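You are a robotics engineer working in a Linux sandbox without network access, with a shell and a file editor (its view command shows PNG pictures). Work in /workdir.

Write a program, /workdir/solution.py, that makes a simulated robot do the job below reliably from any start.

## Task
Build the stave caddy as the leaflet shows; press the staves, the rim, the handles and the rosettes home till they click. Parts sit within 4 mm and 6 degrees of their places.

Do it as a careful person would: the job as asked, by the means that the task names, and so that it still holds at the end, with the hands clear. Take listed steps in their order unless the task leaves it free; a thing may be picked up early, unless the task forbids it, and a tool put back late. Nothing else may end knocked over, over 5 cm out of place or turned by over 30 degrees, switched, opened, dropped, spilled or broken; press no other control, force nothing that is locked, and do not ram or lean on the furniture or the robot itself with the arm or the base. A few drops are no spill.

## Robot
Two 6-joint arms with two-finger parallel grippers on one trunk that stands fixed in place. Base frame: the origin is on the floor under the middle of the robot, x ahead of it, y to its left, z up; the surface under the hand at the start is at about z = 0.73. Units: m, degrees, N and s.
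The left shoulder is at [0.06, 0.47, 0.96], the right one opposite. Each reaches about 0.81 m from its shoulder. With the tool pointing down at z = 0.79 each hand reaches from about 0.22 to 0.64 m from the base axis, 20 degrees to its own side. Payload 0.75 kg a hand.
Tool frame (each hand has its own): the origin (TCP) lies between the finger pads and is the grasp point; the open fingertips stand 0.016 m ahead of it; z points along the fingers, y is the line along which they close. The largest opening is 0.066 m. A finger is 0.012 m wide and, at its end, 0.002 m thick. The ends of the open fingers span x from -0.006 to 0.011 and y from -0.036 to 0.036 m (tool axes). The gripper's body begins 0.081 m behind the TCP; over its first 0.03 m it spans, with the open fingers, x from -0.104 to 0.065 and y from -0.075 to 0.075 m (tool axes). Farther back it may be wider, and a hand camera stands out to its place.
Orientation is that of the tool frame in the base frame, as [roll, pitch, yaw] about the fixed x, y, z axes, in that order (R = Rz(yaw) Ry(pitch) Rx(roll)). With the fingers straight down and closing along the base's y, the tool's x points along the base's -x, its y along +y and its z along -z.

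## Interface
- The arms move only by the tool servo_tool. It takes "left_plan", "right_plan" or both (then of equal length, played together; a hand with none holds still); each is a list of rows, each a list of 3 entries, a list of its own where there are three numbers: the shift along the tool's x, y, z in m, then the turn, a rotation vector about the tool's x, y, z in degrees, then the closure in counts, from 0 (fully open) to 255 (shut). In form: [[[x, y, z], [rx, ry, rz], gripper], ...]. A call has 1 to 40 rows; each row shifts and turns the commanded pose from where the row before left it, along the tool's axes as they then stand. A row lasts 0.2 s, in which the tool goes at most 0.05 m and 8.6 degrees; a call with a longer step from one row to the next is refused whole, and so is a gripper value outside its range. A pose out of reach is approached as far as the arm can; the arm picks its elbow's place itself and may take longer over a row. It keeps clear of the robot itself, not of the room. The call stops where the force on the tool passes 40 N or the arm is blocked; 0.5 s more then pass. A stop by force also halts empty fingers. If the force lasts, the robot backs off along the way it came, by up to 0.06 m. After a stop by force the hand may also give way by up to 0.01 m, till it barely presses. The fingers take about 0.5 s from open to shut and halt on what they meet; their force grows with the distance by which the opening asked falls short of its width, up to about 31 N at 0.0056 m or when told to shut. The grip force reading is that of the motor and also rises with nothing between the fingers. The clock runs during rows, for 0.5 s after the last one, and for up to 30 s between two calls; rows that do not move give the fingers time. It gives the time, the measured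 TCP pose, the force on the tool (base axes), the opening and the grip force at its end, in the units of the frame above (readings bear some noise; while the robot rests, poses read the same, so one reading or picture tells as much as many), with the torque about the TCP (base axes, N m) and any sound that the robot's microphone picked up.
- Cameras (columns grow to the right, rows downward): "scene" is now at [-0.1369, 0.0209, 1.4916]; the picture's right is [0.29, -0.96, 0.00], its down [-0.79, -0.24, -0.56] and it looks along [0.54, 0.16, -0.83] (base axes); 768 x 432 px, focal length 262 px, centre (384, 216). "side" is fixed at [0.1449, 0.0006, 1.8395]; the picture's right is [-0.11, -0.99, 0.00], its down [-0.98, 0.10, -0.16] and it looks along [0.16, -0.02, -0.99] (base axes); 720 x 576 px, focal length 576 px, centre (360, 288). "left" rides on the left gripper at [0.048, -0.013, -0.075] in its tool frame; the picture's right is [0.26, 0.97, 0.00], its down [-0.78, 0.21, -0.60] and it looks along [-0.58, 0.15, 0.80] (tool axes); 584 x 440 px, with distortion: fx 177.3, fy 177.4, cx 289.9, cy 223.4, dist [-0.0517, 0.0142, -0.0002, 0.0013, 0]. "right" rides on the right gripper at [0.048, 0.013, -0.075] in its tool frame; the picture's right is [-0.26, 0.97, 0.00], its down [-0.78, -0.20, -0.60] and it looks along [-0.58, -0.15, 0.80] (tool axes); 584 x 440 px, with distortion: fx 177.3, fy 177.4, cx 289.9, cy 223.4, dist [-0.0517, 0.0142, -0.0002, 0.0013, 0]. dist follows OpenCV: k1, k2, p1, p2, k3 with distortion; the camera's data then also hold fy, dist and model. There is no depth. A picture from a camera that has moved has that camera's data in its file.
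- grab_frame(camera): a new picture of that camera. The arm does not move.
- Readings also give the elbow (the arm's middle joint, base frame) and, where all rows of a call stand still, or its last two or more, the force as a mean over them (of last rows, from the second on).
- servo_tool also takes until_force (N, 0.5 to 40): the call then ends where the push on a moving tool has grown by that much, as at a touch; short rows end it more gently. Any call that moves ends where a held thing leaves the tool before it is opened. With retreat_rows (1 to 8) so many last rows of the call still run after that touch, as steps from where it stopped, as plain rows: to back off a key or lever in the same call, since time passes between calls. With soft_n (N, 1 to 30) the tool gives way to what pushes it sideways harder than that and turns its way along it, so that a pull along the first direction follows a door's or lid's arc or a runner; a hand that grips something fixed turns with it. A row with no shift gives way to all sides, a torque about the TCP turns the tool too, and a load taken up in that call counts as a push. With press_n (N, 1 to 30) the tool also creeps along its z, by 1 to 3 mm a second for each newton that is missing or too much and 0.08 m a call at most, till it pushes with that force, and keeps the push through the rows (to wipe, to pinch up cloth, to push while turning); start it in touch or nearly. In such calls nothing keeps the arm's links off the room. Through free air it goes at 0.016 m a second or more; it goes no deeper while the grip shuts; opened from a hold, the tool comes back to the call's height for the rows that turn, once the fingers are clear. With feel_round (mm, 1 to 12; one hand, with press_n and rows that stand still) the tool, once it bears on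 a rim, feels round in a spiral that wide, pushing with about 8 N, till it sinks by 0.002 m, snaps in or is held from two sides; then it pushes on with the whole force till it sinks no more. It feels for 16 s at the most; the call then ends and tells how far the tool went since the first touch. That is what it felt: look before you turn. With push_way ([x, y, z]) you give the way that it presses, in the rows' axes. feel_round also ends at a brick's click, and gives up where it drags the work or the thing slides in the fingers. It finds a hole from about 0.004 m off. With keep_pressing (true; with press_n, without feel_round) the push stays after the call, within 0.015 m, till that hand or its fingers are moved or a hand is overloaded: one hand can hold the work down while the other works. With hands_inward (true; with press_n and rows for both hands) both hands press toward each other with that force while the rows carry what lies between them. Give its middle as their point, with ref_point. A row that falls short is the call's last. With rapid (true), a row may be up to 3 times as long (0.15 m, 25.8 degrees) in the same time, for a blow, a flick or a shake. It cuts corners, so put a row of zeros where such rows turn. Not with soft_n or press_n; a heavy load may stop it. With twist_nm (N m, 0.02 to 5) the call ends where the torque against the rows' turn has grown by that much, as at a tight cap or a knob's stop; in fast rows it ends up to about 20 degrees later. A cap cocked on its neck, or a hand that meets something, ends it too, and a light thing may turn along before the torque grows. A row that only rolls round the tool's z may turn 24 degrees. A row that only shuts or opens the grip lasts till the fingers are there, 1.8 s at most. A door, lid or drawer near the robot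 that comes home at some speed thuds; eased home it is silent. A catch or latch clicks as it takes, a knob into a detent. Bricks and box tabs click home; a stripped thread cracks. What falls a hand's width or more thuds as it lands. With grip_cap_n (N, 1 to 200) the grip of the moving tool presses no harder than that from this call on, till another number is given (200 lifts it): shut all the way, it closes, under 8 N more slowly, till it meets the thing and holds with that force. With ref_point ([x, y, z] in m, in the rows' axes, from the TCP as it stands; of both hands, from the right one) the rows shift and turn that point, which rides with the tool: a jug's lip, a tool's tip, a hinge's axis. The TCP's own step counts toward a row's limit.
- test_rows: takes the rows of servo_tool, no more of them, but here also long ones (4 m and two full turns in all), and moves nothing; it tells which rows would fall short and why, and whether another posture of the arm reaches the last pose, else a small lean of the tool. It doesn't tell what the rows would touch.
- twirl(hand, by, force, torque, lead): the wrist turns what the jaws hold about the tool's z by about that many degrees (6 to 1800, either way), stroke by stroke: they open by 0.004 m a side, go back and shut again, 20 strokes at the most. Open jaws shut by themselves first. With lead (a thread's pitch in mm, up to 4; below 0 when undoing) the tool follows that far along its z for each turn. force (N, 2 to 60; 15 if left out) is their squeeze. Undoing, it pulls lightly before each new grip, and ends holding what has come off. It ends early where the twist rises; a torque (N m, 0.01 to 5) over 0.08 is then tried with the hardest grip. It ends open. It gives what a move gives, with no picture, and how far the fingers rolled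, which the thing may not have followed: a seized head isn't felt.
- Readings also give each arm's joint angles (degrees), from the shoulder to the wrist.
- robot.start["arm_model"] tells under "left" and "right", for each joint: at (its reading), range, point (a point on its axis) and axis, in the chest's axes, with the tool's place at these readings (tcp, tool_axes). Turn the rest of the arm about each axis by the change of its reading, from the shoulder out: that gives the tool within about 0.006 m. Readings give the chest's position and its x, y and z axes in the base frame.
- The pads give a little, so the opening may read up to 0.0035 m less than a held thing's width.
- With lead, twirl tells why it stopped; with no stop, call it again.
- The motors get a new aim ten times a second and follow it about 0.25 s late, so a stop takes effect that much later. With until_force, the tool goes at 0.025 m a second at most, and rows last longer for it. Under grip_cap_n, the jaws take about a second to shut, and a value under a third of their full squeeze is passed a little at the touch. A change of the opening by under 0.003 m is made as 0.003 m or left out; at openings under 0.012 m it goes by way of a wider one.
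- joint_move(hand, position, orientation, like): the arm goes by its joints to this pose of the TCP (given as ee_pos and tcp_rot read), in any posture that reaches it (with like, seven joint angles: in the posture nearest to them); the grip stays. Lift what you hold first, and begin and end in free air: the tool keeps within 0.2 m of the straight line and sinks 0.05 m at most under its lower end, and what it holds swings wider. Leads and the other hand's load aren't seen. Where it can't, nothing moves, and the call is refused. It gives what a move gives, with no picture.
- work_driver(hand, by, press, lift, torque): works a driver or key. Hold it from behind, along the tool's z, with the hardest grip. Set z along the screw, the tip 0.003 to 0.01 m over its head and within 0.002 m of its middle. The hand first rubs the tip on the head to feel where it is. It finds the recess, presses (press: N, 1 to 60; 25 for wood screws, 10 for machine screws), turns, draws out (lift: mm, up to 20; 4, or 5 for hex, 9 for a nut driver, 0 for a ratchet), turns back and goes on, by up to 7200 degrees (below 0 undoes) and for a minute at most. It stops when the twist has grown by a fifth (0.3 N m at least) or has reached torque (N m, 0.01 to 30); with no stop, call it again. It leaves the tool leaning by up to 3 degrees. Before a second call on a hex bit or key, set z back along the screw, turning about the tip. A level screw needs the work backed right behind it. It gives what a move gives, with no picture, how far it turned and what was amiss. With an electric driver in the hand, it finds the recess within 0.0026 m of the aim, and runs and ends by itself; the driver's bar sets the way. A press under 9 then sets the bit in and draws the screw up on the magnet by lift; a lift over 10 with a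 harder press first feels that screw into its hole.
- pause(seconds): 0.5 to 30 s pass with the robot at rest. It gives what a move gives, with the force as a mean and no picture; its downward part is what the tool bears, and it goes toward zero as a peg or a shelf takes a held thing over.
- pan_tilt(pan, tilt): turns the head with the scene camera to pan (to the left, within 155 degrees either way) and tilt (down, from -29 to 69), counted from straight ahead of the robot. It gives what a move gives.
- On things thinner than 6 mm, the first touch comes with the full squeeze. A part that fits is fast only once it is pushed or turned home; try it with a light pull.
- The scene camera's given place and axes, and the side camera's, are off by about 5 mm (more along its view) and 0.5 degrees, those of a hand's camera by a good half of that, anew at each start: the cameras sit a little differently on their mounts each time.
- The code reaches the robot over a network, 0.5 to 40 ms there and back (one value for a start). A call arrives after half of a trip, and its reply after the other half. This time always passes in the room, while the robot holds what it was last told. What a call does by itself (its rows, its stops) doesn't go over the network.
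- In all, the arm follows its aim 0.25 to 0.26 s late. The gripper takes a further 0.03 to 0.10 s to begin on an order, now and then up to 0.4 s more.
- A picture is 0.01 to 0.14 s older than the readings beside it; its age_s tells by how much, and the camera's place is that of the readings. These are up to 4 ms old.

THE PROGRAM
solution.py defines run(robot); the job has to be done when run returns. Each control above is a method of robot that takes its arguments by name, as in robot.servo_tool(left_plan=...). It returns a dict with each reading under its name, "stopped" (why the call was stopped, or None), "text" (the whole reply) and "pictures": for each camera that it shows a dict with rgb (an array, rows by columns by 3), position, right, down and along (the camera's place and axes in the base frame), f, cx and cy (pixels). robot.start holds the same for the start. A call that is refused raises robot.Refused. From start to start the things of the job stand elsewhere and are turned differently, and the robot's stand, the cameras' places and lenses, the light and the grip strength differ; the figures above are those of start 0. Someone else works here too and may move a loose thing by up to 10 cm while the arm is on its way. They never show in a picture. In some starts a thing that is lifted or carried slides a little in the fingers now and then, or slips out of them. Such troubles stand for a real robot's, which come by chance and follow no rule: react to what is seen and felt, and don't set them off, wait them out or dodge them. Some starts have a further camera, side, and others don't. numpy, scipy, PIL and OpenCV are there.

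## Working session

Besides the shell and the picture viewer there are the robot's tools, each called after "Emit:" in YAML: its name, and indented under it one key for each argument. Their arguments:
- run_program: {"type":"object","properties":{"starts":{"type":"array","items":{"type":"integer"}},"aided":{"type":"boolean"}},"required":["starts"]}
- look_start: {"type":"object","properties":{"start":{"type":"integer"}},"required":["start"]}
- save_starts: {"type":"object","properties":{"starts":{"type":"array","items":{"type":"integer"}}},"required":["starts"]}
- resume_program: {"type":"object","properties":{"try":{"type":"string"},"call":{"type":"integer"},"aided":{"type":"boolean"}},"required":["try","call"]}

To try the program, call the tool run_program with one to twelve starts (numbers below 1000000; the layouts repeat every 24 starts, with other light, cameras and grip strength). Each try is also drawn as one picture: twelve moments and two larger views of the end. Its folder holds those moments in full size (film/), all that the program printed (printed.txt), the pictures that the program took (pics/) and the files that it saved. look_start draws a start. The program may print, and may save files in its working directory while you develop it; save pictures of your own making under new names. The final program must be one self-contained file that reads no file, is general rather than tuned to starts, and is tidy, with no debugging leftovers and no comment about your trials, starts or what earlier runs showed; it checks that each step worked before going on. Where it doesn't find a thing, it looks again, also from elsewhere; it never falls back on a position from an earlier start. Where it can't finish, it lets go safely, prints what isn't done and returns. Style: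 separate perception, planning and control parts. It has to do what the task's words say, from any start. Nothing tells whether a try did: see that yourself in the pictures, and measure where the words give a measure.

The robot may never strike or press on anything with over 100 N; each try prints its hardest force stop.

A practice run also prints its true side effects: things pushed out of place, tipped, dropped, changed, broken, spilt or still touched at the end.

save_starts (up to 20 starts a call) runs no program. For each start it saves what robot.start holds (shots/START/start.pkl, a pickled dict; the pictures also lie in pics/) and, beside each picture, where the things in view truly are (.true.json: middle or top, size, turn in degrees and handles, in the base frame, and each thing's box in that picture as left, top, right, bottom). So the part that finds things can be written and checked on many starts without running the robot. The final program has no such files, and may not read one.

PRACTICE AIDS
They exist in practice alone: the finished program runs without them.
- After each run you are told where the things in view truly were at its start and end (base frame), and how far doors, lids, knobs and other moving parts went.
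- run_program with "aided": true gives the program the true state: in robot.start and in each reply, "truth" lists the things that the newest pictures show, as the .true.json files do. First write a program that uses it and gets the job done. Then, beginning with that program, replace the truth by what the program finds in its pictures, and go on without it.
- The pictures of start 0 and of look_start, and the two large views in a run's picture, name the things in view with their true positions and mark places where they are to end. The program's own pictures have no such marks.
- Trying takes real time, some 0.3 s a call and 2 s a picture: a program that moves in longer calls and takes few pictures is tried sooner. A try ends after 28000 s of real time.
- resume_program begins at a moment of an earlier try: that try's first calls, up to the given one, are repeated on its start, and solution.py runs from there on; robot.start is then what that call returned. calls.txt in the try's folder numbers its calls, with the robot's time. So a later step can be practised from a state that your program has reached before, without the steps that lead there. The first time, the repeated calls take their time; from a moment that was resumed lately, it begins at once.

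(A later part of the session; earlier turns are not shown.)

```bash
cd /workdir/dev; cat src/50_control.py src/60_plan.py
```

```text
# ======================================================================================
# Control
# ======================================================================================

STIFFNESS = np.array([43.0, 265.0, 227.0, 10.4, 37.0, 10.4])
# How far each joint's aim lies beyond the joint while it turns down (first row) or up;
# for the shoulder, per metre of reach.
TRAILS = np.array([[-0.27, -4.0, -0.8, -0.15, -0.3, -0.25], [0.27, -1.1, 0.0, 0.15, -0.05, 0.25]])
OPEN = 66 * MM


def closure_for(width):
    return int(round(np.clip(255 * (1 - width / OPEN), 0, 255)))


class Arm:
    """Drives one arm to true poses, allowing for the sag and the friction of its soft joints."""

    def __init__(self, robot, name):
        self.robot, self.name, self.chain = robot, name, Chain(name)
        self.closure, self.clicks, self.hooking = 0, 0, None
        self.load, self.load_bodies, self.taken_at = np.eye(4), [cuboid(0, 0, 0, 0)], None
        self.take(robot.start)
        self.assume(self.joints)
        self.trails, self.run_up = TRAILS.copy(), np.zeros(6)

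    def take(self, reply):
        rotation = Rotation.from_euler("xyz", reply[self.name + "_tcp_rot"], degrees=True).as_matrix()
        self.joints = self.chain.solve(pose(reply[self.name + "_ee_pos"], rotation))
        self.width = reply[self.name + "_width"]
        self.force = np.array(reply[self.name + "_wrist_force"], float)
        self.reply = reply
        self.clicks += sum(str(reply.get("heard")).count(sound) for sound in ("snap", "click"))

    def assume(self, aim):
        """Takes it that the robot's command stands at these joint aims."""
        self.aim, self.command = np.array(aim), self.chain.forward(aim)
        self.goal, self.trail = self.joints.copy(), aim - self.joints
        self.strain, self.side_push = np.zeros(6), np.zeros(3)

    @property
    def tool(self):
        return self.chain.true_pose(self.joints)

    @property
    def target(self):
        return self.chain.true_pose(self.goal)

    @property
    def holds(self):
        """Whether something keeps the fingers apart, or has been hooked between them at their present closure."""
        return self.closure == self.hooking or self.width > OPEN * (1 - self.closure / 255) + 2.5 * MM

    def at(self, point):
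        """Where a point of the tool is."""
        return apply(self.tool, point)

    def overhang(self):
        """How far below the TCP a held part may reach."""
        corners = apply(self.load, np.vstack(self.load_bodies)) if self.holds else np.zeros((1, 3))
        return np.linalg.norm(corners[:, ::2], axis=1).max()

    def loading(self, q):
        """Scale of each joint's trail: the shoulder's grows with the reach."""
        wrist = self.chain.links(q)[1][4]
        return np.array([1, np.linalg.norm((wrist - self.chain.shoulder)[:2]), 1, 1, 1, 1])

    def jump(self, tool):
        """Goes to a pose by the joints, after which the robot's aim is known exactly."""
        q = self.chain.joints_for(tool)
        aim = self.chain.forward(q)
        angles = Rotation.from_matrix(aim[:3, :3]).as_euler("xyz", degrees=True)
        self.take(self.robot.joint_move(hand=self.name, position=aim[:3, 3].tolist(), orientation=angles.tolist(),
                                        like=np.insert(q, 2, 0.0).tolist()))
        self.assume(q)

    def rows_to(self, aim, eased):
        """Rows that take the robot's command to these joint aims; eased rows slow down towards the end."""
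        start, end = self.command, self.chain.forward(aim)
        distance, angle = gap(start, end)
        count = int(max(distance / 0.047, angle / 8.2)) + 1
        shares = list(np.arange(1, count + 1) / count)
        while eased and (1 - ([0] + shares)[-2]) * (distance + angle * 2 * MM) > 1.5 * MM:
            shares.insert(-1, (1 + ([0] + shares)[-2]) / 2)
        rows = []
        for share in shares:
            step = inverse(self.command) @ blend(start, end, share)
            shift, turn = np.round(step[:3, 3], 4), np.round(to_rotvec(step[:3, :3]), 2)
            rows.append([shift.tolist(), turn.tolist(), self.closure])
            self.command = self.command @ pose(shift, from_rotvec(turn))
        self.aim = np.array(aim)
        return rows

    def send(self, aims, rest=1, **options):
        """Plays these joint aims as rows and waits for some rows more."""
        rows = [row for k, aim in enumerate(aims) for row in self.rows_to(aim, k == len(aims) - 1)]
        rows += [[[0, 0, 0], [0, 0, 0], self.closure]] * rest
        for first in range(0, len(rows), 40):
            self.take(self.robot.servo_tool(**{self.name + "_plan": rows[first:first + 40]}, **options))
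            if "left the tool" in str(self.reply["stopped"]):
                self.hooking = None
            if self.reply["stopped"]:
                self.assume(self.joints + self.trail)
                raise Trouble("the %s arm was stopped: %s" % (self.name, self.reply["stopped"]))
            if "out of reach" in self.reply["text"]:
                self.assume(self.joints + self.trail)
                raise Trouble("the %s arm fell short" % self.name)

    def aims_along(self, waypoints, stride):
        """Joint aims for straight lines through the waypoints, each ahead of its joint by the trail."""
        aims, start = [], self.target
        self.run_up = np.zeros(6)
        for end in waypoints:
            distance, angle = gap(start, end)
            count = int(max(distance / stride, angle / 7.5)) + 1
            for k in range(count):
                q = self.chain.joints_for(blend(start, end, (k + 1) / count))
                step = q - self.goal
                self.run_up = np.where(step * self.run_up > 0, self.run_up + step, step)
                wanted = np.where(step > 0, self.trails[1], self.trails[0]) * self.loading(q)
                self.trail = self.trail + (wanted - self.trail) * np.clip(np.abs(self.run_up) / 0.05 - 0.5, 0, 1)
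                self.goal = q
                aims.append(q + self.trail)
            start = end
        return aims

    def move(self, *waypoints, stride=0.04, rest=1, free=True):
        """Moves through the waypoints; in free air, learns the trails from where it has got to."""
        self.send(self.aims_along(waypoints, stride), rest)
        if free:
            self.goal, self.trail = self.joints.copy(), self.aim - self.joints
            surprise = np.clip(self.trail / self.loading(self.goal) - self.trails, -1, 1)
            self.trails += 0.35 * surprise * [self.run_up < -0.07, self.run_up > 0.07]

    def travel(self, tool, height, width=None):
        """Rises to a height, crosses over without winding up the wrist, and comes down to a pose."""
        start, end = (shifted(m, max(height - m[2, 3], 0) * UP) for m in (self.target, tool))
        first, last = self.chain.solve(start), self.chain.solve(end)
        count = int(np.abs(last - first).max() / 20) + 1
        over = [pose(blend(start, end, share)[:3, 3], self.chain.forward(first + share * (last - first))[:3, :3])
                for share in np.arange(1, count) / count]
        if width is not None:
            if gap(start, self.target)[0] > MM:
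                self.move(start, rest=0, free=False)
            self.closure = closure_for(width)
        self.move(start, *over, end, tool)

    def settle(self, tool, point=(0, 0, 0), within=0.7 * MM, tries=5):
        """Moves until a point of the tool is where this pose puts it."""
        for _ in range(tries):
            distance = np.linalg.norm(self.at(point) - apply(tool, point))
            if distance < within and gap(self.tool, tool)[1] < 0.7:
                break
            self.move(tool, stride=0.01)

    def grip(self, width):
        self.closure, self.hooking = closure_for(width), None
        self.send([], rest=4)

    def bear(self, tool, point, newtons, stride=0.008):
        """Takes a point of the tool to a place, at whatever height it bears, and pushes it down there.

        The aims trail as on a way down, and are strained beyond the joints so that the push is
        straight; what the point then misses sideways is made up for in the next push.
        """
        place = apply(tool, point)
        tool, start = shifted(tool, UP * (self.at(point) - place)), self.target
        self.goal = self.chain.joints_for(shifted(start, (tool[2, 3] - start[2, 3] + 2 * MM) * UP))
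        aims = np.array(self.aims_along([tool], stride))
        aims = np.vstack([aims, aims[-1]])
        levers = self.chain.levers(self.goal + self.chain.offsets, place)
        strain = np.degrees(levers @ (self.side_push - newtons * UP) / STIFFNESS)
        if not self.strain.any():
            aims = np.vstack([aims, aims[-1], aims[-1]])
        strains, self.strain = np.linspace(self.strain, strain, len(aims) + 1)[1:], strain
        self.send(aims + strains)
        miss = (place - self.at(point)) * [1, 1, 0]
        wanted = self.side_push + 0.6 * np.linalg.solve(levers.T / STIFFNESS @ levers, miss) * [1, 1, 0]
        axes = spin(2, bearing(place - self.chain.shoulder))
        self.side_push = axes @ np.clip(wanted @ axes, -6, 6)

    def relax(self):
        """Stops pushing and stays where it is."""
        aim = self.joints + self.trails.mean(0) * self.loading(self.joints)
        self.send(np.linspace(self.aim, aim, 3)[1:])
        self.assume(aim)

    def press(self, tool, point, most, lowest, highest=np.inf):
        """Pushes down at a pose, harder and harder, until a click; returns whether one came.

        It ends without one at the most force, when the point has sunk below the lowest height,
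        or when a fair push leaves it above the highest.
        """
        clicks, pushed = self.clicks, []
        for newtons in np.arange(6, most + 13, 3.5):
            self.bear(tool, point, newtons)
            pushed.append((newtons, *((self.at(point) - apply(tool, point)) / MM).round(1), round(self.force[2], 1)))
            height = self.at(point)[2]
            if self.clicks > clicks or height < lowest or self.force[2] > (most if height < highest else 9):
                break
        note("press", len(pushed), np.array(pushed[0]), np.array(pushed[-1]), self.clicks - clicks)
        self.relax()
        return self.clicks > clicks

    def rise(self, height, stride=0.012):
        self.move(shifted(self.target, height * UP), stride=stride, free=False)

    def past_load(self, view):
        """The view without what the held part hides."""
        return view.behind([apply(self.tool @ self.load, body) for body in self.load_bodies if self.holds])

    def look(self):
        picture = self.robot.grab_frame(camera=self.name)["pictures"][self.name]
        view = View(picture, self.tool @ self.chain.mount(), self.joints.copy(), self.width)
        mask_fingers(view, self.chain.mount())
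        return view


# ======================================================================================
# Planning
# ======================================================================================

SAFE_HEIGHT, TOP_HEIGHT = 0.875, 0.91
FINGERTIP = 16.6 * MM
# Cross-sections of a finger: z, the span of x, and the span of y from its inner face (mm).
FINGER_SECTIONS = np.array([(16.6, -6, 6, 0, 2), (5, -7, 10, 0, 7), (-10, -12, 14, 2, 14), (-26, -18, 18, 4, 22),
                            (-45, -25, 27, 6, 30), (-65, -30, 27, 6, 42)])
# The gripper's rail, its camera and what stands out behind: spans of x, y and z (mm).
BODY_BOXES = [((-30, 30), (-75, 75), (-111, -81)), ((0, 68), (-36, 36), (-120, -72)),
              ((-104, 0), (-36, 36), (-120, -81)), ((-45, 45), (-45, 45), (-220, -120))]


@functools.lru_cache(None)
def hand_points(width):
    """Points on the surface of a hand with this opening, in the tool frame."""
    points = []
    for z in np.r_[np.linspace(16.6, -14, 9), -20, -26, -35, -45, -55, -65]:
        x0, x1, y0, y1 = (np.interp(-z, -FINGER_SECTIONS[:, 0], column) for column in FINGER_SECTIONS.T[1:])
        ring = [(x0, y0), (x0, (y0 + y1) / 2), (0.5 * x0, y1), (0, y1), (0.5 * x1, y1), (x1, (y0 + y1) / 2), (x1, y0), (0, y0)]
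        points += [(x, side * (y + width / MM / 2), z) for x, y in ring for side in (-1, 1)]
    for box in BODY_BOXES:
        points += itertools.product(*(np.linspace(low, high, int((high - low) / 16) + 2) for low, high in box))
    return np.array(points) * MM


class Block:
    """Something to keep clear of: an upright prism with rounded corners, hollow if it has a wall."""

    def __init__(self, place, half, top, radius=0.0, wall=None):
        self.inward, self.half, self.top, self.radius, self.wall = inverse(place), half, top, radius, wall

    def distance(self, points):
        local = apply(self.inward, points)
        aside = box_distance(local[..., 0], local[..., 1], *self.half, self.radius)
        if self.wall:
            aside = np.abs(aside + self.wall / 2) - self.wall / 2
        above = points[..., 2] - self.top
        return np.hypot(np.maximum(aside, 0), np.maximum(above, 0)) + np.minimum(np.maximum(aside, above), 0)


def post(point, radius, top):
    return Block(pose(point), (radius, radius), top, radius)


PLATFORM_EDGE = 0.183
PLATFORM = Block(pose(), (PLATFORM_EDGE, 0.7), 0.845)


def clearance(tool, width, blocks):
    points = apply(tool, hand_points(width))
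    return min(block.distance(points).min() for block in [PLATFORM, *blocks])


def ease(chain, tool, width, blocks=(), lift=0.0):
    """How well a pose suits the arm, also when lifted: up to 1 with reach and room to spare, below 0 without."""
    reach = min(chain.margin(tool), chain.margin(shifted(tool, lift * UP)), 10) / 10
    if reach < -1:
        return reach - 10
    room = min(clearance(tool, width, blocks) / (6 * MM), 1)
    return 0.8 * min(reach, room) + 0.1 * (reach + room)


def best_transfer(chain, grips, width, starts, ends):
    """The easiest way to take a part from one place to another.

    grips are tool poses in the part's frame, each with a price. starts and ends each hold the part's
    poses that are as good as one another, the blocks there and the lift needed.
    Returns the ease, the grip and the part's poses at the start and at the end.
    """
    plans = []
    for grip, price in grips:
        chosen = [max(((ease(chain, place @ grip, width, blocks, lift) - 0.05 * twist(chain, place @ grip), place)
                       for place in places), key=lambda choice: choice[0]) for places, blocks, lift in (starts, ends)]
        eases = [choice[0] for choice in chosen]
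        plans.append((0.8 * min(eases) + 0.1 * sum(eases) - price, grip, chosen[0][1], chosen[1][1]))
    return max(plans, key=lambda plan: plan[0])


def twist(chain, tool):
    """How far the wrist is rolled, in quarter turns."""
    return np.abs(chain.solve(tool)[[3, 5]]).sum() / 90


def either_way(place):
    return [place, place @ flat_pose(0, 0, 0, 180)]


def any_way(place):
    return [place @ flat_pose(0, 0, 0, yaw) for yaw in range(0, 360, 10)]


def grip_at(place, rotation, point):
    """The tool pose with this rotation that has a point of the tool at a place."""
    return pose(place - rotation @ point, rotation)


def lowest_corner(lean):
    """The fingertips' lowest point in a hand that leans."""
    return np.array([6 * MM * np.clip(lean / 3, -1, 1), 0, FINGERTIP])


def viewpoint(chain, target, distance, turn=0.0, lean=0.0, side=0.0, floor=SAFE_HEIGHT):
    """A tool pose from which the camera has the target in its clear view; None if there is none."""
    out = bearing(target - chain.shoulder)
    for back, extra in itertools.product((0, 0.03, 0.06, 0.1), sorted(range(-32, 60, 4), key=lambda e: abs(e - 1))):
        rotation = from_rotvec(side * heading(out)) @ hand_down(out + turn, lean + extra, out)
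        eye = target - (distance + back) * rotation @ unit([-0.1, 0, 1])
        tool = pose(eye - rotation @ chain.mount()[:3, 3], rotation)
        if tool[2, 3] > floor and eye[0] > 0.2 and chain.margin(tool) > 3:
            return tool
    return None


def work_spot(points, room, base):
    """Where both arms reach the base best, and a spot farther out for turning it on the way."""
    labels, _ = ndimage.label(room > 0.04)
    own = labels == labels.ravel()[np.linalg.norm((points - base[:3, 3])[..., :2], axis=-1).argmin()]

    def nearest(ideal, wanted):
        cost = np.linalg.norm(points[..., :2] - ideal, axis=-1) + 3 * np.maximum(wanted - room, 0) + ~own
        return flat_pose(*points.reshape(-1, 3)[cost.argmin(), :2], BASE_TOP, -10)

    spot = nearest((0.31, -0.02), 0.072)
    return spot, nearest(spot[:2, 3] + (0.09, 0), 0.088)


def plan_haul(chain, start, end):
    """Merit, grip and opening for hauling the base by two fingertips set into two of its holes."""
    plans = []
    for (a, b), lean in itertools.product(itertools.permutations(STAVE_HOLES, 2), (41, 36, 31)):
        width = round(np.linalg.norm(b - a) - 2 * MM, 4)
        if 0.03 < width < 0.06:
            grip = grip_at((a + b) / 2, hand_down(bearing(b - a) - 90, lean), lowest_corner(lean))
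            tools = [blend(start, end, share) @ grip for share in (0, 0.5, 1)]
            worst = min(ease(chain, tool, width, lift=0.03) for tool in tools)
            price = (41 - lean) / 40 + 0.3 * (width < 0.05) + 0.1 * max(twist(chain, tool) for tool in tools)
            plans.append((min(worst, 0.6) - price, grip, width))
    return max(plans, key=lambda plan: plan[0])


def pad_grips():
    """Grips across the pad's width, with the fingertips just above its underside."""
    return [(grip_at(np.array([x, 0, 3]) * MM, hand_down(0, lean), lowest_corner(lean)), abs(lean) / 150 + abs(x) / 100)
            for x in (0, -12, 12, -24, 24) for lean in range(-30, 31, 6)]


def band_grips():
    """Grips of a band's long wall that come between two staves and have its nearer end under the camera."""
    return [(grip_at(np.array([x, 48, 4.5]) * MM, hand_down(yaw, lean), lowest_corner(lean) * [0.5, 0, 1]), abs(lean) / 100)
            for x, yaw in ((-18, 0), (18, 180)) for lean in range(-32, 41, 8)]


def about_wall(roll):
    """The turn about the gripped wall, in a band's frame, that raises the opposite wall."""
    pivot = np.array([0, BAND_HALF[1], 11 * MM])
    return pose(pivot, spin(0, -roll)) @ pose(-pivot)


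def rim_grips():
    """Grips across a long bar of the rim, with the fingertips just above its underside."""
    return [(grip_at(np.array([0, 40.5, -9]) * MM, hand_down(yaw, lean), lowest_corner(lean)), abs(lean) / 100)
            for yaw in (0, 180) for lean in range(-32, 41, 8)]


def handle_grips():
    """Grips of a handle's faces, with the fingertips just above its underside."""
    return [(grip_at(4 * MM * UP, hand_down(0, lean), lowest_corner(lean)), abs(lean) / 100) for lean in range(-24, 33, 8)]


def rosette_grips():
    """Grips across a rosette's petals."""
    return [(grip_at((ROSETTE_PIN + 3 * MM) * UP, hand_down(0, lean), lowest_corner(lean) * [0.5, 0, 1]), abs(lean) / 100)
            for lean in range(-24, 33, 8)]


def stave_grip(chain, stations):
    """Tool poses, with one lean, for holding a stave by its top; stations hold top, opening, blocks and lift."""
    plans = []
    for lean in range(10, 46, 5):
        chosen = []
        for top, width, blocks, lift in stations:
            tools = [(pose(top - 5 * MM * UP, hand_down(bearing(top - chain.shoulder) + turn, lean)), abs(turn) / 150)
                     for turn in range(-36, 37, 9)]
            chosen.append(max(((ease(chain, tool, width, blocks, lift) - price, tool) for tool, price in tools),
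                              key=lambda choice: choice[0]))
        plans.append((min(choice[0] for choice in chosen) - abs(lean - 15) / 100, [choice[1] for choice in chosen]))
    return max(plans, key=lambda plan: plan[0])


def easiest(chain, tools, width, blocks=(), lift=0.06):
    """Of some tool poses, the one that suits the arm best."""
    return max(tools, key=lambda tool: ease(chain, tool, width, blocks, lift) - 0.15 * twist(chain, tool))


def holding_pose(chain, top, load, blocks):
    """The tool pose for holding a stave upright with its top at a place."""
    tools = [flat_pose(*top - STAVE_LENGTH * UP, yaw) @ inverse(load) for yaw in range(0, 360, 9)]
    return easiest(chain, tools, 0.02, blocks, 0.11)


def tapping_pose(chain, point, blocks):
    """The tool pose for pressing on a point with the shut fingertips, and the point of the tool that presses."""
    out = bearing(point - chain.shoulder)
    plans = []
    for turn, lean in itertools.product(range(-60, 61, 15), range(0, 41, 8)):
        tip = lowest_corner(lean) * [0.6, 0, 1]
        tool = grip_at(point, hand_down(out + turn, lean), tip)
        easy = ease(chain, shifted(tool, 6 * MM * UP), 0.0, blocks, 0.03)
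        plans.append((easy - 0.15 * twist(chain, tool) - lean / 150, tool, tip))
    return max(plans, key=lambda plan: plan[0])[1:]
```

```bash
cd /workdir/dev; cat src/70_job.py
```

```text
# ======================================================================================
# The job: what is known of the table, and finding things on it
# ======================================================================================

# Distance, turn, lean and side lean of the views in which an arm learns its offsets.
LEARNING_VIEWS = [(0.22, 0, 0, 0), (0.21, -45, 10, 0), (0.21, 0, 10, -22), (0.21, 45, 10, 0), (0.21, 0, 10, 22),
                  (0.24, 0, 35, 0), (0.28, 20, 0, 0)]
PLATE_HEIGHTS = {"base": BASE_TOP, "rim": TRAY + RIM_THICKNESS}
MIDDLE_SPOTS = [(0.44, 0.0), (0.32, 0.0), (0.55, 0.0), (0.44, 0.12), (0.44, -0.12)]
LEFT_SPOTS = [(0.43, 0.28), (0.33, 0.22), (0.53, 0.2), (0.56, 0.38), (0.33, 0.4), (0.25, 0.28), (0.45, 0.48), (0.62, 0.28)]
RIGHT_SPOTS = [(0.33, -0.22), (0.25, -0.25), (0.43, -0.25), (0.33, -0.4), (0.45, -0.42), (0.23, -0.42), (0.33, -0.1),
               (0.55, -0.3), (0.55, -0.48), (0.33, -0.58)]


class Scout:
    """Looks for the parts with the hands' cameras and remembers where they are."""

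    def __init__(self, robot):
        self.left, self.right = Arm(robot, "left"), Arm(robot, "right")
        self.records, self.outlines, self.table_views = [], {}, []
        self.places, self.rosettes = {}, []
        self.looks, self.layers, self.rimmed, self.handles = 0, 0, False, []
        self.floor, self.on_rim = SAFE_HEIGHT, []
        self.standing = np.zeros(len(STAVE_HOLES), bool)
        self.racked = np.ones(len(RACK_PLACES), bool)

    def home(self, arm):
        return pose((0.33, -0.36 * arm.chain.side, 1.0), hand_down(20 * arm.chain.side))

    def park(self, arm):
        if gap(arm.target, self.home(arm))[0] > 0.02:
            arm.travel(self.home(arm), 0.94)

    def look_at(self, arm, target, *how):
        """Pictures the target; None if the arm cannot get such a view."""
        floor = self.crossing(arm)
        tool = viewpoint(arm.chain, np.asarray(target, float), *how, floor=floor)
        if tool is None:
            return None
        arm.travel(tool, floor)
        return arm.past_load(arm.look())

    def crossing(self, arm):
        """The height at which a hand, with what it holds, clears all that is on the table."""
        return max(self.floor, self.floor - FINGERTIP - 5 * MM + arm.overhang())

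    def sweep(self, arm, spots):
        """Overviews of these spots of the table, one after the other."""
        for (x, y), turn in zip(spots, itertools.cycle((0, -30, 25))):
            view = self.look_at(arm, (x, y, TRAY), 0.3, turn)
            if view is not None:
                yield view, (x, y)

    def near(self, arm, place, spots):
        """Views of a place: two close ones, then overviews about it and of other spots."""
        for _ in range(2):
            self.looks += 1
            turn = (0, 30, -30)[self.looks % 3]
            view = self.look_at(arm, place - (0, 0.12 * arm.chain.side * arm.holds, 0), 0.22, turn)
            if view is not None:
                yield view, place[:2]
        around = [place[:2] + shift for shift in ((0, 0), (0.08, 0), (0, 0.1), (0, -0.1))]
        yield from self.sweep(arm, around + spots)

    def learn(self, arm, name, spots, views):
        """Finds a plate and pictures it from several sides, for the arm's calibration."""
        z, taken = PLATE_HEIGHTS[name], []
        for view, _ in self.sweep(arm, spots):
            taken.append(view)
            sighting = sight_plates(view, z).get(name)
            if sighting:
                break
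        else:
            raise Trouble("the %s is not to be seen" % name)
        self.records.append((arm.chain, name, z, sighting))
        for how in views:
            view = self.look_at(arm, sighting.plate[:3, 3], *how)
            if view is not None:
                taken.append(view)
                found = sight_plates(view, z).get(name)
                if found:
                    sighting = found
                    self.records.append((arm.chain, name, z, found))
        if arm.chain not in self.outlines:
            arm.chain.mount_error, self.outlines[arm.chain] = sight_fingers(arm.chain, taken)
        plates = calibrate(self.records, self.outlines)
        for (_, kind, height, _), plate in zip(self.records, plates):
            self.places[kind] = levelled(plate, height)
        self.table_views += [(arm.chain, view) for view in taken]
        for chain, view in self.table_views:
            view.camera = chain.true_pose(view.joints) @ chain.mount()

    def get_ready(self):
        """Calibrates both arms on the base and the rim, and finds the stave rack."""
        for arm in (self.left, self.right):
            arm.jump(self.home(arm))
        self.learn(self.left, "base", MIDDLE_SPOTS, LEARNING_VIEWS)
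        self.park(self.left)
        self.learn(self.right, "base", [self.places["base"][:2, 3]] + MIDDLE_SPOTS, LEARNING_VIEWS)
        self.learn(self.right, "rim", RIGHT_SPOTS, LEARNING_VIEWS[:4])
        self.seek_rack()
        for _, view in self.table_views[-4:]:
            self.note_rosettes(view)

    def seek_rack(self):
        """Finds the stave rack, starting behind the rim."""
        for spot in [self.places["rim"][:2, 3] + (0.2, -0.07), (0.5, -0.3), (0.6, -0.3), (0.5, -0.4), (0.5, -0.2)]:
            views = [self.look_at(self.right, (*spot, 0.78), 0.24, turn, 15) for turn in (-25, 25)]
            views = [view for view in views if view is not None]
            if views:
                rack, scores = find_rack(views, spot)
                note("rack", rack[:2, 3], scores)
                if np.median(scores) > 0.15:
                    self.places["rack"] = rack
                    self.note_rosettes(views[0])
                    return
        raise Trouble("the staves are not to be seen")

    def note_rosettes(self, view):
        """Notes the rosettes that a view shows on or about the right tray, and returns them."""
        seen = find_rosettes(view, apply(self.places["rack"], TRAY_MIDDLE), 0.26, TRAY)
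        self.rosettes = seen + [old for old in self.rosettes if all(gap(old, new)[0] > 0.02 for new in seen)]
        return seen

    def layer_height(self, more=0):
        return BASE_TOP + (self.layers + more) * BAND_HEIGHT

    def rim_seat(self, above=0.0):
        return levelled(self.places["base"], STAVE_TOP + above)

    def caddy_guesses(self, view):
        """Poses at which the view may show the base, beginning with the known one."""
        known = self.places["base"]
        yield known
        if self.rimmed:
            yield from rim_guesses(view, known[:2, 3], 0.22, STAVE_TOP)
        yield from find_pads(view, known[:2, 3], 0.2, BASE_TOP)
        if self.layers:
            yield from band_guesses(view, known[:2, 3], 0.25, self.layer_height(-1))
        sighting = sight_plates(view, BASE_TOP, least=7).get("base")
        if sighting:
            yield sighting.plate

    def spot_caddy(self, view):
        """Notes the base's pose if the view shows it; returns whether it does."""
        known, fits = self.places["base"], []
        for guess in self.caddy_guesses(view):
            guess = turned_like(levelled(guess, BASE_TOP), known)
            if self.rimmed:
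                rim = levelled(guess, STAVE_TOP)
                hidden = view.behind([apply(rim, body) for body in self.on_rim])
                fits.append((*fit_rim(hidden, rim, (5, 5, 1.5, 0.3, 0.3, 3)), None))
            else:
                fits.append(fit_caddy(view, guess, self.standing, self.layers))
            if fits[-1][1] > 0.72:
                break
        place, backing, each = max(fits, key=lambda fit: fit[1])
        note("caddy", (place - known)[:3, 3] / MM, wrap(yaw_of(place) - yaw_of(known)), [f[1] for f in fits], each)
        if backing > 0.53:
            self.places["base"], self.marks = levelled(place, BASE_TOP), each
        return backing > 0.53

    def seek_caddy(self, arm):
        """Finds the base where it was, or else near by; returns the view that shows it."""
        middle = self.places["base"][:3, 3] + 0.06 * self.rimmed * UP
        for view, _ in self.near(arm, middle, MIDDLE_SPOTS):
            if self.spot_caddy(view):
                return view
        raise Trouble("the base is not to be seen")

    def seek_pad(self):
        """Finds the pad in two views that agree, and notes the rosettes that they show."""
        arm = self.right
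        start = self.places["pad"] if "pad" in self.places else self.places["rack"] @ flat_pose(-0.2, -0.09, 0, 0)
        for view, spot in self.near(arm, start[:3, 3], RIGHT_SPOTS + MIDDLE_SPOTS):
            for pad in find_pads(view, spot, 0.25, TRAY, ANY_LEVEL):
                second = self.look_at(arm, pad[:3, 3], 0.19, -25)
                for again in find_pads(second, pad[:2, 3], 0.1, pad[2, 3], ANY_LEVEL) if second else []:
                    if np.linalg.norm((again - pad)[:2, 3]) < 0.012:
                        self.places["pad"] = fit_pad([view, second], again, ANY_LEVEL)[0]
                        self.note_rosettes(view)
                        return self.places["pad"]
        raise Trouble("the pad is not to be seen")

    def seek_band(self, colour):
        """Finds a band in two views that agree, and notes the other bands that they show."""
        arm = self.left
        start = self.places[colour][:3, 3] if colour in self.places else np.array([*LEFT_SPOTS[0], TRAY])
        for view, spot in self.near(arm, start, LEFT_SPOTS + MIDDLE_SPOTS):
            band = self.note_bands(view, spot).get(colour)
            second = None if band is None else self.look_at(arm, band[:3, 3], 0.22, -25)
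            again = second and self.note_bands(second, band[:2, 3]).get(colour)
            if again is not None and gap(turned_like(again, band), band)[0] < 0.012:
                self.places[colour] = fit_band([view, second], again)[0]
                return self.places[colour]
        raise Trouble("the %s band is not to be seen" % colour)

    def note_bands(self, view, middle):
        """Notes the loose bands that a view shows, and returns them by colour."""
        found = {colour: place for colour, place in find_bands(view, middle, 0.28, TRAY).items()
                 if gap(place, self.places["base"])[0] > 0.08}
        self.places.update(found)
        return found

    def seek_rim(self):
        for view, _ in self.near(self.right, self.places["rim"][:3, 3], RIGHT_SPOTS + MIDDLE_SPOTS):
            sighting = sight_plates(view, PLATE_HEIGHTS["rim"]).get("rim")
            if sighting:
                self.places["rim"] = levelled(sighting.plate, sighting.plate[2, 3])
                return self.places["rim"]
        raise Trouble("the rim is not to be seen")

    def seek_handle(self):
        """Finds a handle in its rack."""
        slots = [self.places["rack"] @ slot for slot in HANDLE_SLOTS]
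        for view, _ in self.near(self.right, (self.places["rack"] @ HANDLE_RACK)[:3, 3], []):
            self.note_rosettes(view)
            for slot in slots:
                note("handle?", handle_shows(view, slot))
                if handle_shows(view, slot) > 0.5:
                    return slot
        raise Trouble("no handle is to be seen")

    def seek_rosette(self):
        """Finds a loose rosette in two views that agree."""
        arm = self.right
        start = self.rosettes[0][:3, 3] if self.rosettes else apply(self.places["rack"], TRAY_MIDDLE)
        for view, _ in self.near(arm, start, RIGHT_SPOTS + MIDDLE_SPOTS):
            for rosette in self.note_rosettes(view):
                second = self.look_at(arm, rosette[:3, 3], 0.2, -30, 15)
                for again in find_rosettes(second, rosette[:2, 3], 0.04, TRAY) if second else []:
                    place, backing = fit_rosette([view, second], again, (4, 4, 6))
                    note("rosette", place[:3, 3] / MM, backing)
                    if backing > 0.45 and place[2, 3] < TRAY + 0.025:
                        self.rosettes = [other for other in self.rosettes if gap(other, place)[0] > 0.025]
                        return place
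        raise Trouble("no rosette is to be seen")

    def band_blocks(self):
        """The bands that wait for their turn."""
        return [Block(self.places[colour], np.add(BAND_HALF, BAND_WALL / 2), TRAY + BAND_HEIGHT, BAND_CORNER, BAND_WALL)
                for colour in BANDS[self.layers + 1:] if colour in self.places]

    def tray_blocks(self, without=None):
        """What stands on the right tray, but for the stave in one slot."""
        rack = self.places["rack"]
        blocks = [Block(rack, (0.035, 0.112), TRAY + RACK_HEIGHT), Block(rack @ ROSETTE_RACK, (0.012, 0.045), TRAY + 0.014),
                  Block(rack @ HANDLE_RACK, (0.047, 0.039), TRAY + (0.013 if len(self.handles) == 2 else 0.055))]
        blocks += [post(apply(rack, RACK_PLACES[slot]), STAVE_RADIUS, TRAY + STAVE_LENGTH)
                   for slot in np.flatnonzero(self.racked) if slot != without]
        return blocks + [post(rosette[:3, 3], ROSETTE_RADIUS, rosette[2, 3] + HEART_TOP) for rosette in self.rosettes]

    def caddy_blocks(self):
        """The caddy with its rim, and its handles."""
        rim = self.rim_seat()
        return [Block(rim, (0.072, 0.056), STAVE_TOP - 0.008)] + [Block(rim @ seat, (0.04, 0.005), STAVE_TOP + HANDLE_TOP)
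                                                                  for seat in self.handles]

    def stave_blocks(self):
        return [post(hole, STAVE_RADIUS, STAVE_TOP) for hole in apply(self.places["base"], STAVE_HOLES[self.standing])]
```

```bash
cd /workdir/dev; cat src/80_steps.py
```

```text
# ======================================================================================
# The job: its steps
# ======================================================================================

TCP = np.zeros(3)
TRIES = 10
TRIAL_SHIFTS = [(-0.4, 0), (-0.4, 0), (-1.9, 0), (1.1, 0), (-0.4, 1.5), (-0.4, -1.5)]


class Job(Scout):
    def persist(self, arm, take, put, sits):
        """Takes a part and puts it in its place, again and again until it sits there."""
        self.misses = 0
        for self.tries in range(TRIES):
            try:
                if not arm.holds:
                    take(arm)
                put(arm)
            except Trouble as trouble:
                note("TROUBLE", trouble)
                self.back_off(arm)
            if not arm.holds and sits(arm):
                return
        raise Trouble("it does not come to sit right")

    def back_off(self, arm):
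        """Takes the hand straight up, with empty fingers a little apart."""
        arm.relax()
        if not arm.holds:
            arm.grip(min(arm.width + 8 * MM, OPEN))
        arm.rise(max(self.crossing(arm) - arm.target[2, 3], 0), stride=0.02)

    def push_home(self, arm, tool, point, depth, opening):
        """Pushes the load into its holes, from a pose at their mouths, and lets go once it has sunk by depth.

        It is not pressed where the hand has landed wide; after each miss it is aimed a little differently.
        """
        mouth = apply(tool, point)
        ahead, aside = TRIAL_SHIFTS[self.misses % len(TRIAL_SHIFTS)]
        aim = shifted(tool, spin(2, bearing(mouth - arm.chain.shoulder)) @ (ahead, aside, 0) * MM)
        clicks = arm.clicks
        for _ in range(4):
            arm.settle(shifted(aim, 4.5 * MM * UP), point, within=MM, tries=3)
            before = arm.at(point) - apply(aim, point)
            arm.move(shifted(aim, -3 * MM * UP), stride=0.003, free=False)
            miss = arm.at(point) - apply(aim, point)
            note("land", before / MM, miss / MM)
            if miss[2] < -0.7 * MM or np.linalg.norm(miss[:2]) < 1.4 * MM:
                break
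            arm.move(shifted(aim, 8 * MM * UP), stride=0.004, free=False)
        self.clicked = arm.clicks > clicks or arm.press(aim, point, 16, mouth[2] - 0.018, mouth[2] - depth)
        note("try", ahead, aside, before / MM, miss / MM, (arm.at(point) - mouth) / MM, arm.force)
        if not self.clicked and arm.at(point)[2] > mouth[2] - depth:
            self.misses += 1
            arm.move(shifted(aim, 0.012 * UP), stride=0.004, free=False)
            if not self.rimmed or self.spot_caddy(arm.past_load(arm.look())):
                raise Trouble("it has missed its hole")
            # The caddy has come along, so the pin is in its hole after all.
            note("STUCK")
            arm.move(shifted(aim, -2 * MM * UP), stride=0.003, free=False)
        arm.grip(opening)

    def tap_home(self, arm, point, place, blocks, give):
        """Sets the shut fingertips on a point, draws it over its place and presses.

        Returns whether it clicked, and whether it bore the fingertips to the end.
        """
        tool, tip = tapping_pose(arm.chain, point, blocks)
        arm.travel(shifted(tool, 6 * MM * UP), max(tool[2, 3] + 0.02, arm.target[2, 3]), 0)
        arm.settle(shifted(tool, 4 * MM * UP), tip, within=MM)
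        arm.move(shifted(tool, -3 * MM * UP), stride=0.003, free=False)
        arm.bear(tool, tip, 5)
        clicked = arm.press(shifted(tool, place - point), tip, 31, point[2] - give)
        bore = arm.at(tip)[2] > point[2] - give
        arm.rise(0.025)
        return clicked, bore

    # The base

    def centre_base(self):
        """Hauls the base to where both arms reach it well."""
        spot, far = work_spot(*sight_room([view for _, view in self.table_views], self.places["base"]), self.places["base"])
        note("spot", spot[:2, 3], far[:2, 3])
        arm = self.right
        for _ in range(8):
            self.seek_caddy(arm)
            base = self.places["base"]
            turn = wrap(yaw_of(spot) - yaw_of(base), 180)
            way, detour = (np.linalg.norm((end - base)[:2, 3]) for end in (spot, far))
            note("base", base[:2, 3], yaw_of(base))
            if way < 0.015 and abs(turn) < 18:
                break
            end, way = (far, detour) if abs(turn) > 20 + way / 0.0015 and way < detour else (spot, way)
            end = flat_pose(*end[:3, 3], yaw_of(base) + np.sign(turn) * min(abs(turn), 10 + way / 0.0015))
            other = self.left if arm is self.right else self.right
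            if plan_haul(other.chain, base, end)[0] > plan_haul(arm.chain, base, end)[0] + 0.1:
                self.park(arm)
                arm = other
                continue
            try:
                self.haul(arm, base, end)
            except Trouble as trouble:
                note("TROUBLE", trouble)
            arm.relax()
            arm.rise(0.04)
            arm.closure = 0
        self.park(self.left)

    def haul(self, arm, start, end):
        merit, grip, width = plan_haul(arm.chain, start, end)
        note("haul", arm.name, width, merit, tilt_of(grip))
        corner = lowest_corner(30)
        arm.travel(shifted(start @ grip, 6 * MM * UP), 0.85, width)
        arm.settle(shifted(start @ grip, 6 * MM * UP), corner, within=1.2 * MM)
        arm.move(shifted(start @ grip, -3 * MM * UP), stride=0.004, free=False)
        arm.bear(start @ grip, corner, 8)
        depth = arm.at(corner)[2]
        note("depth", (depth - BASE_TOP) / MM)
        if depth < BASE_TOP - 0.011:
            raise Trouble("the fingertips have missed the base")
        distance, angle = gap(start, end)
        count = int(max(distance / 0.018, angle / 8)) + 1
        for share in np.r_[np.arange(1, count + 1) / count, 1]:
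            arm.bear(blend(start, end, share) @ grip, corner, 8)
            self.places["base"] = levelled(arm.tool @ inverse(grip), BASE_TOP)
            if arm.at(corner)[2] > depth + 3.5 * MM:
                raise Trouble("the fingertips have come out of the holes")

    # The pad

    def lay_pad(self):
        self.seek_caddy(self.right)
        self.persist(self.right, self.take_pad, self.put_pad, self.pad_sits)

    def take_pad(self, arm):
        pad = self.seek_pad()
        blocks = self.tray_blocks() + [Block(self.places["rim"], BASE_HALF, self.places["rim"][2, 3])]
        easy, grip, pad, _ = best_transfer(arm.chain, pad_grips(), OPEN, (either_way(pad), blocks, 0.06),
                                           (either_way(self.places["base"]), [], 0.06))
        note("pad grip", pad[:3, 3] / MM, easy, 180 - tilt_of(grip), grip[:3, 3] / MM)
        arm.travel(shifted(pad @ grip, 0.045 * UP), SAFE_HEIGHT, OPEN)
        pads = find_pads(arm.look(), pad[:2, 3], 0.08, pad[2, 3])
        if not pads or gap(turned_like(pads[0], pad), pad)[0] > 0.015:
            raise Trouble("the pad is no longer where it was")
        pad = turned_like(pads[0], pad)
        arm.move(shifted(pad @ grip, 0.018 * UP))
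        arm.settle(shifted(pad @ grip, 0.018 * UP))
        arm.move(pad @ grip, stride=0.008)
        held = inverse(pad) @ arm.tool
        arm.grip(0.052)
        note("pad width", arm.width, (held - grip)[:3, 3] / MM)
        if not arm.holds:
            raise Trouble("the pad is not in the fingers")
        arm.load, arm.load_bodies = inverse(shifted(grip, (held - grip)[:3, 3] * [1, 0, 1])), [PAD_BODY]
        arm.taken_at = pad @ grip
        arm.rise(0.02)

    def put_pad(self, arm):
        base = self.places["base"]
        self.seek_caddy(arm)
        if gap(base, self.places["base"])[0] > 6 * MM:
            base = self.places["base"]
        tool = easiest(arm.chain, [place @ inverse(arm.load) for place in either_way(base)], arm.width)
        arm.travel(shifted(tool, 5 * MM * UP), BASE_TOP + 0.06)
        arm.settle(shifted(tool, 5 * MM * UP))
        arm.move(shifted(tool, -0.5 * MM * UP), stride=0.003, free=False)
        arm.grip(OPEN)
        arm.rise(0.03)

    def pad_sits(self, arm):
        view, base = self.seek_caddy(arm), self.places["base"]
        for pad in find_pads(view, base[:2, 3], 0.15, BASE_TOP)[:1]:
            self.places["pad"] = pad
            distance, angle = gap(turned_like(pad, base), base)
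            note("pad on base", distance / MM, angle)
            return max(distance / MM, angle) < 2 + 0.25 * self.tries
        return False

    # The staves

    def set_staves(self):
        arm = self.right
        while not self.standing.all():
            holes = apply(self.places["base"], STAVE_HOLES)
            self.hole = np.where(self.standing, 0, np.linalg.norm(holes - arm.chain.shoulder, axis=1)).argmax()
            self.clicked = False
            self.persist(arm, self.take_stave, self.put_stave, self.stave_sits)
            checkpoint(self, "stave")

    def stave_top(self):
        return apply(self.places["base"], STAVE_HOLES[self.hole] + (STAVE_TOP - BASE_TOP) * UP)

    def take_stave(self, arm):
        if not self.racked.any():
            raise Trouble("no stave is left")
        slot = np.flatnonzero(self.racked)[0]
        foot = apply(self.places["rack"], RACK_PLACES[slot])
        blocks = self.tray_blocks(without=slot)
        easy, (pick, _) = stave_grip(arm.chain, [(foot + STAVE_LENGTH * UP, 0.026, blocks, 0.11),
                                                 (self.stave_top(), 0.02, self.stave_blocks(), 0.11)])
        note("stave", slot, "hole", self.hole, easy, 180 - tilt_of(pick))
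        arm.travel(shifted(pick, 0.035 * UP), self.floor, 0.04)
        rack, backing, each = fit_rack(arm.look(), self.places["rack"], self.racked)
        seen = apply(rack, RACK_PLACES[slot])
        note("racked", (seen - foot) / MM, backing, each[slot])
        if backing < 0.35:
            self.seek_rack()
            raise Trouble("the stave rack is no longer where it was")
        self.places["rack"], self.racked[slot] = rack, False
        self.close_on(arm, pose(seen), shifted(pick, -foot), 0.026, 0.012, [STAVE_BODY])
        arm.rise(0.025)

    def put_stave(self, arm):
        rotation = holding_pose(arm.chain, self.stave_top(), arm.load, self.stave_blocks())[:3, :3]

        def upright(foot):
            return grip_at(foot, turn_onto(rotation @ arm.load[:3, 2], UP) @ rotation, arm.load[:3, 3])

        arm.travel(upright(apply(self.places["base"], (0, 0, 0.1))), self.crossing(arm))
        view = arm.look()
        self.confirm_caddy(arm, arm.past_load(view))
        arm.travel(upright(apply(self.places["base"], (0, 0, 0.028))), arm.target[2, 3])
        close = arm.look()
        stave, backing = sight_held_stave([view, close], arm.tool, arm.tool @ arm.load)
        note("held", apply(inverse(arm.tool), stave[:3, 3]) / MM - arm.load[:3, 3] / MM, tilt_of(stave), backing)
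        if backing < 0.35:
            raise Trouble("the stave is not to be seen in the fingers")
        arm.load = inverse(arm.tool) @ stave
        self.confirm_caddy(arm, arm.past_load(close))
        hole, foot = apply(self.places["base"], STAVE_HOLES[self.hole]), arm.load[:3, 3]
        arm.move(upright(hole + 0.028 * UP), upright(hole + 0.004 * UP))
        self.push_home(arm, upright(hole), foot, 5.5 * MM, 0.02)
        arm.rise(0.035)

    def stave_sits(self, arm):
        """Whether a stave stands in the hole; one that has not clicked yet is pressed home."""
        firm = 0
        for _ in range(TRIES):
            if self.clicked or firm == 2:
                self.standing[self.hole] = True
                return True
            arm.closure = 0
            view = self.seek_caddy(arm)
            if self.marks[self.hole] > 0.85:
                return False
            _, top, backing = sight_loose_stave(view, self.stave_top() - (STAVE_LENGTH - MM) * UP)
            note("in hole?", (top - self.stave_top()) / MM, backing, self.marks[self.hole])
            self.clicked, bore = self.tap_home(arm, top, self.stave_top(), self.stave_blocks(), 6 * MM)
            firm += bore
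            note("tapped", self.clicked, bore)
        raise Trouble("a stave cannot be pressed home")

    # The bands

    def slip_on_bands(self):
        self.park(self.right)
        while self.layers < len(BANDS):
            self.colour = BANDS[self.layers]
            self.persist(self.left, self.take_band, self.put_band, self.band_sits)
            self.layers += 1
            checkpoint(self, "band")
        self.park(self.left)

    def band_places(self, depth):
        """The poses of a band whose underside is so far below the staves' tops."""
        return either_way(levelled(self.places["base"], STAVE_TOP - depth))

    def take_band(self, arm):
        """A grip would squash a band. So the fingers leave its wall some play, and roll until it hangs in them."""
        band = self.seek_band(self.colour)
        easy, grip, band, _ = best_transfer(arm.chain, band_grips(), 0.022, (either_way(band), self.band_blocks(), 0.1),
                                            (self.band_places(0.012), self.stave_blocks(), 0.05))
        note("band grip", band[:3, 3] / MM, tilt_of(band), easy, 180 - tilt_of(grip), grip[:3, 3] / MM)
        arm.travel(shifted(band @ grip, 0.07 * UP), SAFE_HEIGHT, 0.04)
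        seen, backing = fit_band([arm.look().shrunk(2)], band)
        note("band again", (seen - band)[:3, 3] / MM, backing)
        if backing < 0.4:
            raise Trouble("the band is no longer where it was")
        grip = self.reach_for(arm, seen, grip, 0.022, 0.016)
        arm.grip(BAND_WALL + MM)
        note("band play", arm.width)
        if arm.holds or arm.width < BAND_WALL:
            arm.grip(0.022)
            raise Trouble("the fingers have pinched the band")
        droop = np.degrees(np.arctan((arm.width - BAND_WALL) / (13 * MM)))
        arm.move(seen @ about_wall(droop + 5) @ grip, stride=0.003, free=False)
        arm.hooking, arm.load, arm.load_bodies = arm.closure, inverse(about_wall(droop) @ grip), BAND_BODY
        self.lift_clear(arm)

    def reach_for(self, arm, part, grip, width, depth):
        """Comes down on a part by this depth, with the fingers so far apart; returns the grip that it has got to."""
        tool = arm.taken_at = part @ grip
        arm.closure = closure_for(width)
        arm.move(shifted(tool, depth * UP), stride=0.02)
        arm.settle(shifted(tool, depth * UP), within=1.2 * MM, tries=3)
        arm.move(tool, stride=0.008)
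        note("reached", apply(inverse(tool), arm.at(TCP)) / MM)
        return grip @ pose(apply(inverse(tool), arm.at(TCP)) * [1, 0, 1])

    def close_on(self, arm, part, grip, width, depth, bodies):
        arm.load, arm.load_bodies = inverse(self.reach_for(arm, part, grip, width, depth)), bodies
        arm.grip(0)
        note("closed", arm.width)
        if not arm.holds:
            raise Trouble("it is not in the fingers")

    def put_back(self, arm):
        """Sets the load down where it was taken."""
        above = shifted(arm.taken_at, (max(PLATFORM_EDGE + 0.1 - arm.taken_at[0, 3], 0), 0, 0.04))
        arm.travel(above, self.crossing(arm))
        arm.move(shifted(arm.taken_at, 0.02 * UP), shifted(arm.taken_at, MM * UP), stride=0.008, free=False)
        arm.grip(min(arm.width + 0.016, OPEN))
        arm.rise(0.04)

    def lift_clear(self, arm):
        """Lifts the load off the tray and, where the robot's platform stands out over it, draws it forward."""
        arm.rise(0.03)
        nearest = apply(arm.tool @ arm.load, np.vstack(arm.load_bodies))[:, 0].min()
        if nearest < PLATFORM_EDGE + 0.015:
            arm.move(shifted(arm.target, (PLATFORM_EDGE + 0.02 - nearest, 0, 0)), stride=0.015)

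    def hover(self, arm, places, blocks=()):
        """Holds the load at the easiest of these poses and takes a picture."""
        tool = easiest(arm.chain, [place @ inverse(arm.load) for place in places], arm.width, blocks, 0.02)
        arm.travel(tool, max(tool[2, 3], self.crossing(arm)))
        return arm.look()

    def confirm_caddy(self, arm, view):
        if not self.spot_caddy(view):
            self.seek_caddy(arm)
            raise Trouble("the base is no longer where it was")

    def put_band(self, arm):
        """Hooks the band's far corner over the staves, draws it back until the near one clears them, and lowers it."""
        views, tools, taken = [], [], arm.load
        near = np.sign(inverse(taken)[:3, 3]) * [1, 1, 0]

        def sight(view):
            views.append(view)
            tools.append(arm.tool)
            arm.load, contrast = sight_held_band(views, tools, taken)
            if contrast < 0.45:
                self.put_back(arm)
                raise Trouble("the band is not to be seen in the fingers")
            self.confirm_caddy(arm, arm.past_load(view))

        def held_at(drawn, up, tilt):
            band = turned_like(self.band_places(0)[0], arm.tool @ arm.load)
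            turn = from_rotvec(tilt * np.cross(near, UP) * [1, 0.6, 0])
            return band @ pose((drawn * near + up * UP) * MM, turn) @ inverse(arm.load)

        sight(self.hover(arm, self.band_places(-0.035)))
        arm.move(held_at(-3, 18, 8))
        sight(arm.look())
        arm.settle(held_at(-3, 13, 8), arm.load[:3, 3], within=0.8 * MM)
        checkpoint(self, "low")
        for stage in [held_at(-3, 0, 8)], [held_at(1.5, -1, 8)], [held_at(1, -6, 4), held_at(0, -13, 1)]:
            arm.move(*stage, stride=0.003, free=False)
            note("stage", apply(inverse(held_at(0, 0, 0) @ arm.load), apply(arm.tool, arm.load[:3, 3])) / MM * (near + UP))
            checkpoint(self, "low")
        arm.grip(0.03)
        arm.rise(0.05)

    def band_sits(self, arm):
        """Whether the band lies level round the staves and covers the one before it."""
        arm.closure = 0
        for _ in range(2):
            view, base = self.seek_caddy(arm), self.places["base"]
            view = view.behind([apply(base, STAVE_CORE + hole - HOLE_DEPTH * UP) for hole in STAVE_HOLES])
            shares = [colour_shares(view, levelled(base, BASE_TOP + layer * BAND_HEIGHT), BANDS[layer]).min()
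                      for layer in range(self.layers + 1)]
            note("band on", shares)
            if shares[-1] > 0.45 and max(shares[-2:-1], default=0) < 0.7:
                return True
        return False
```

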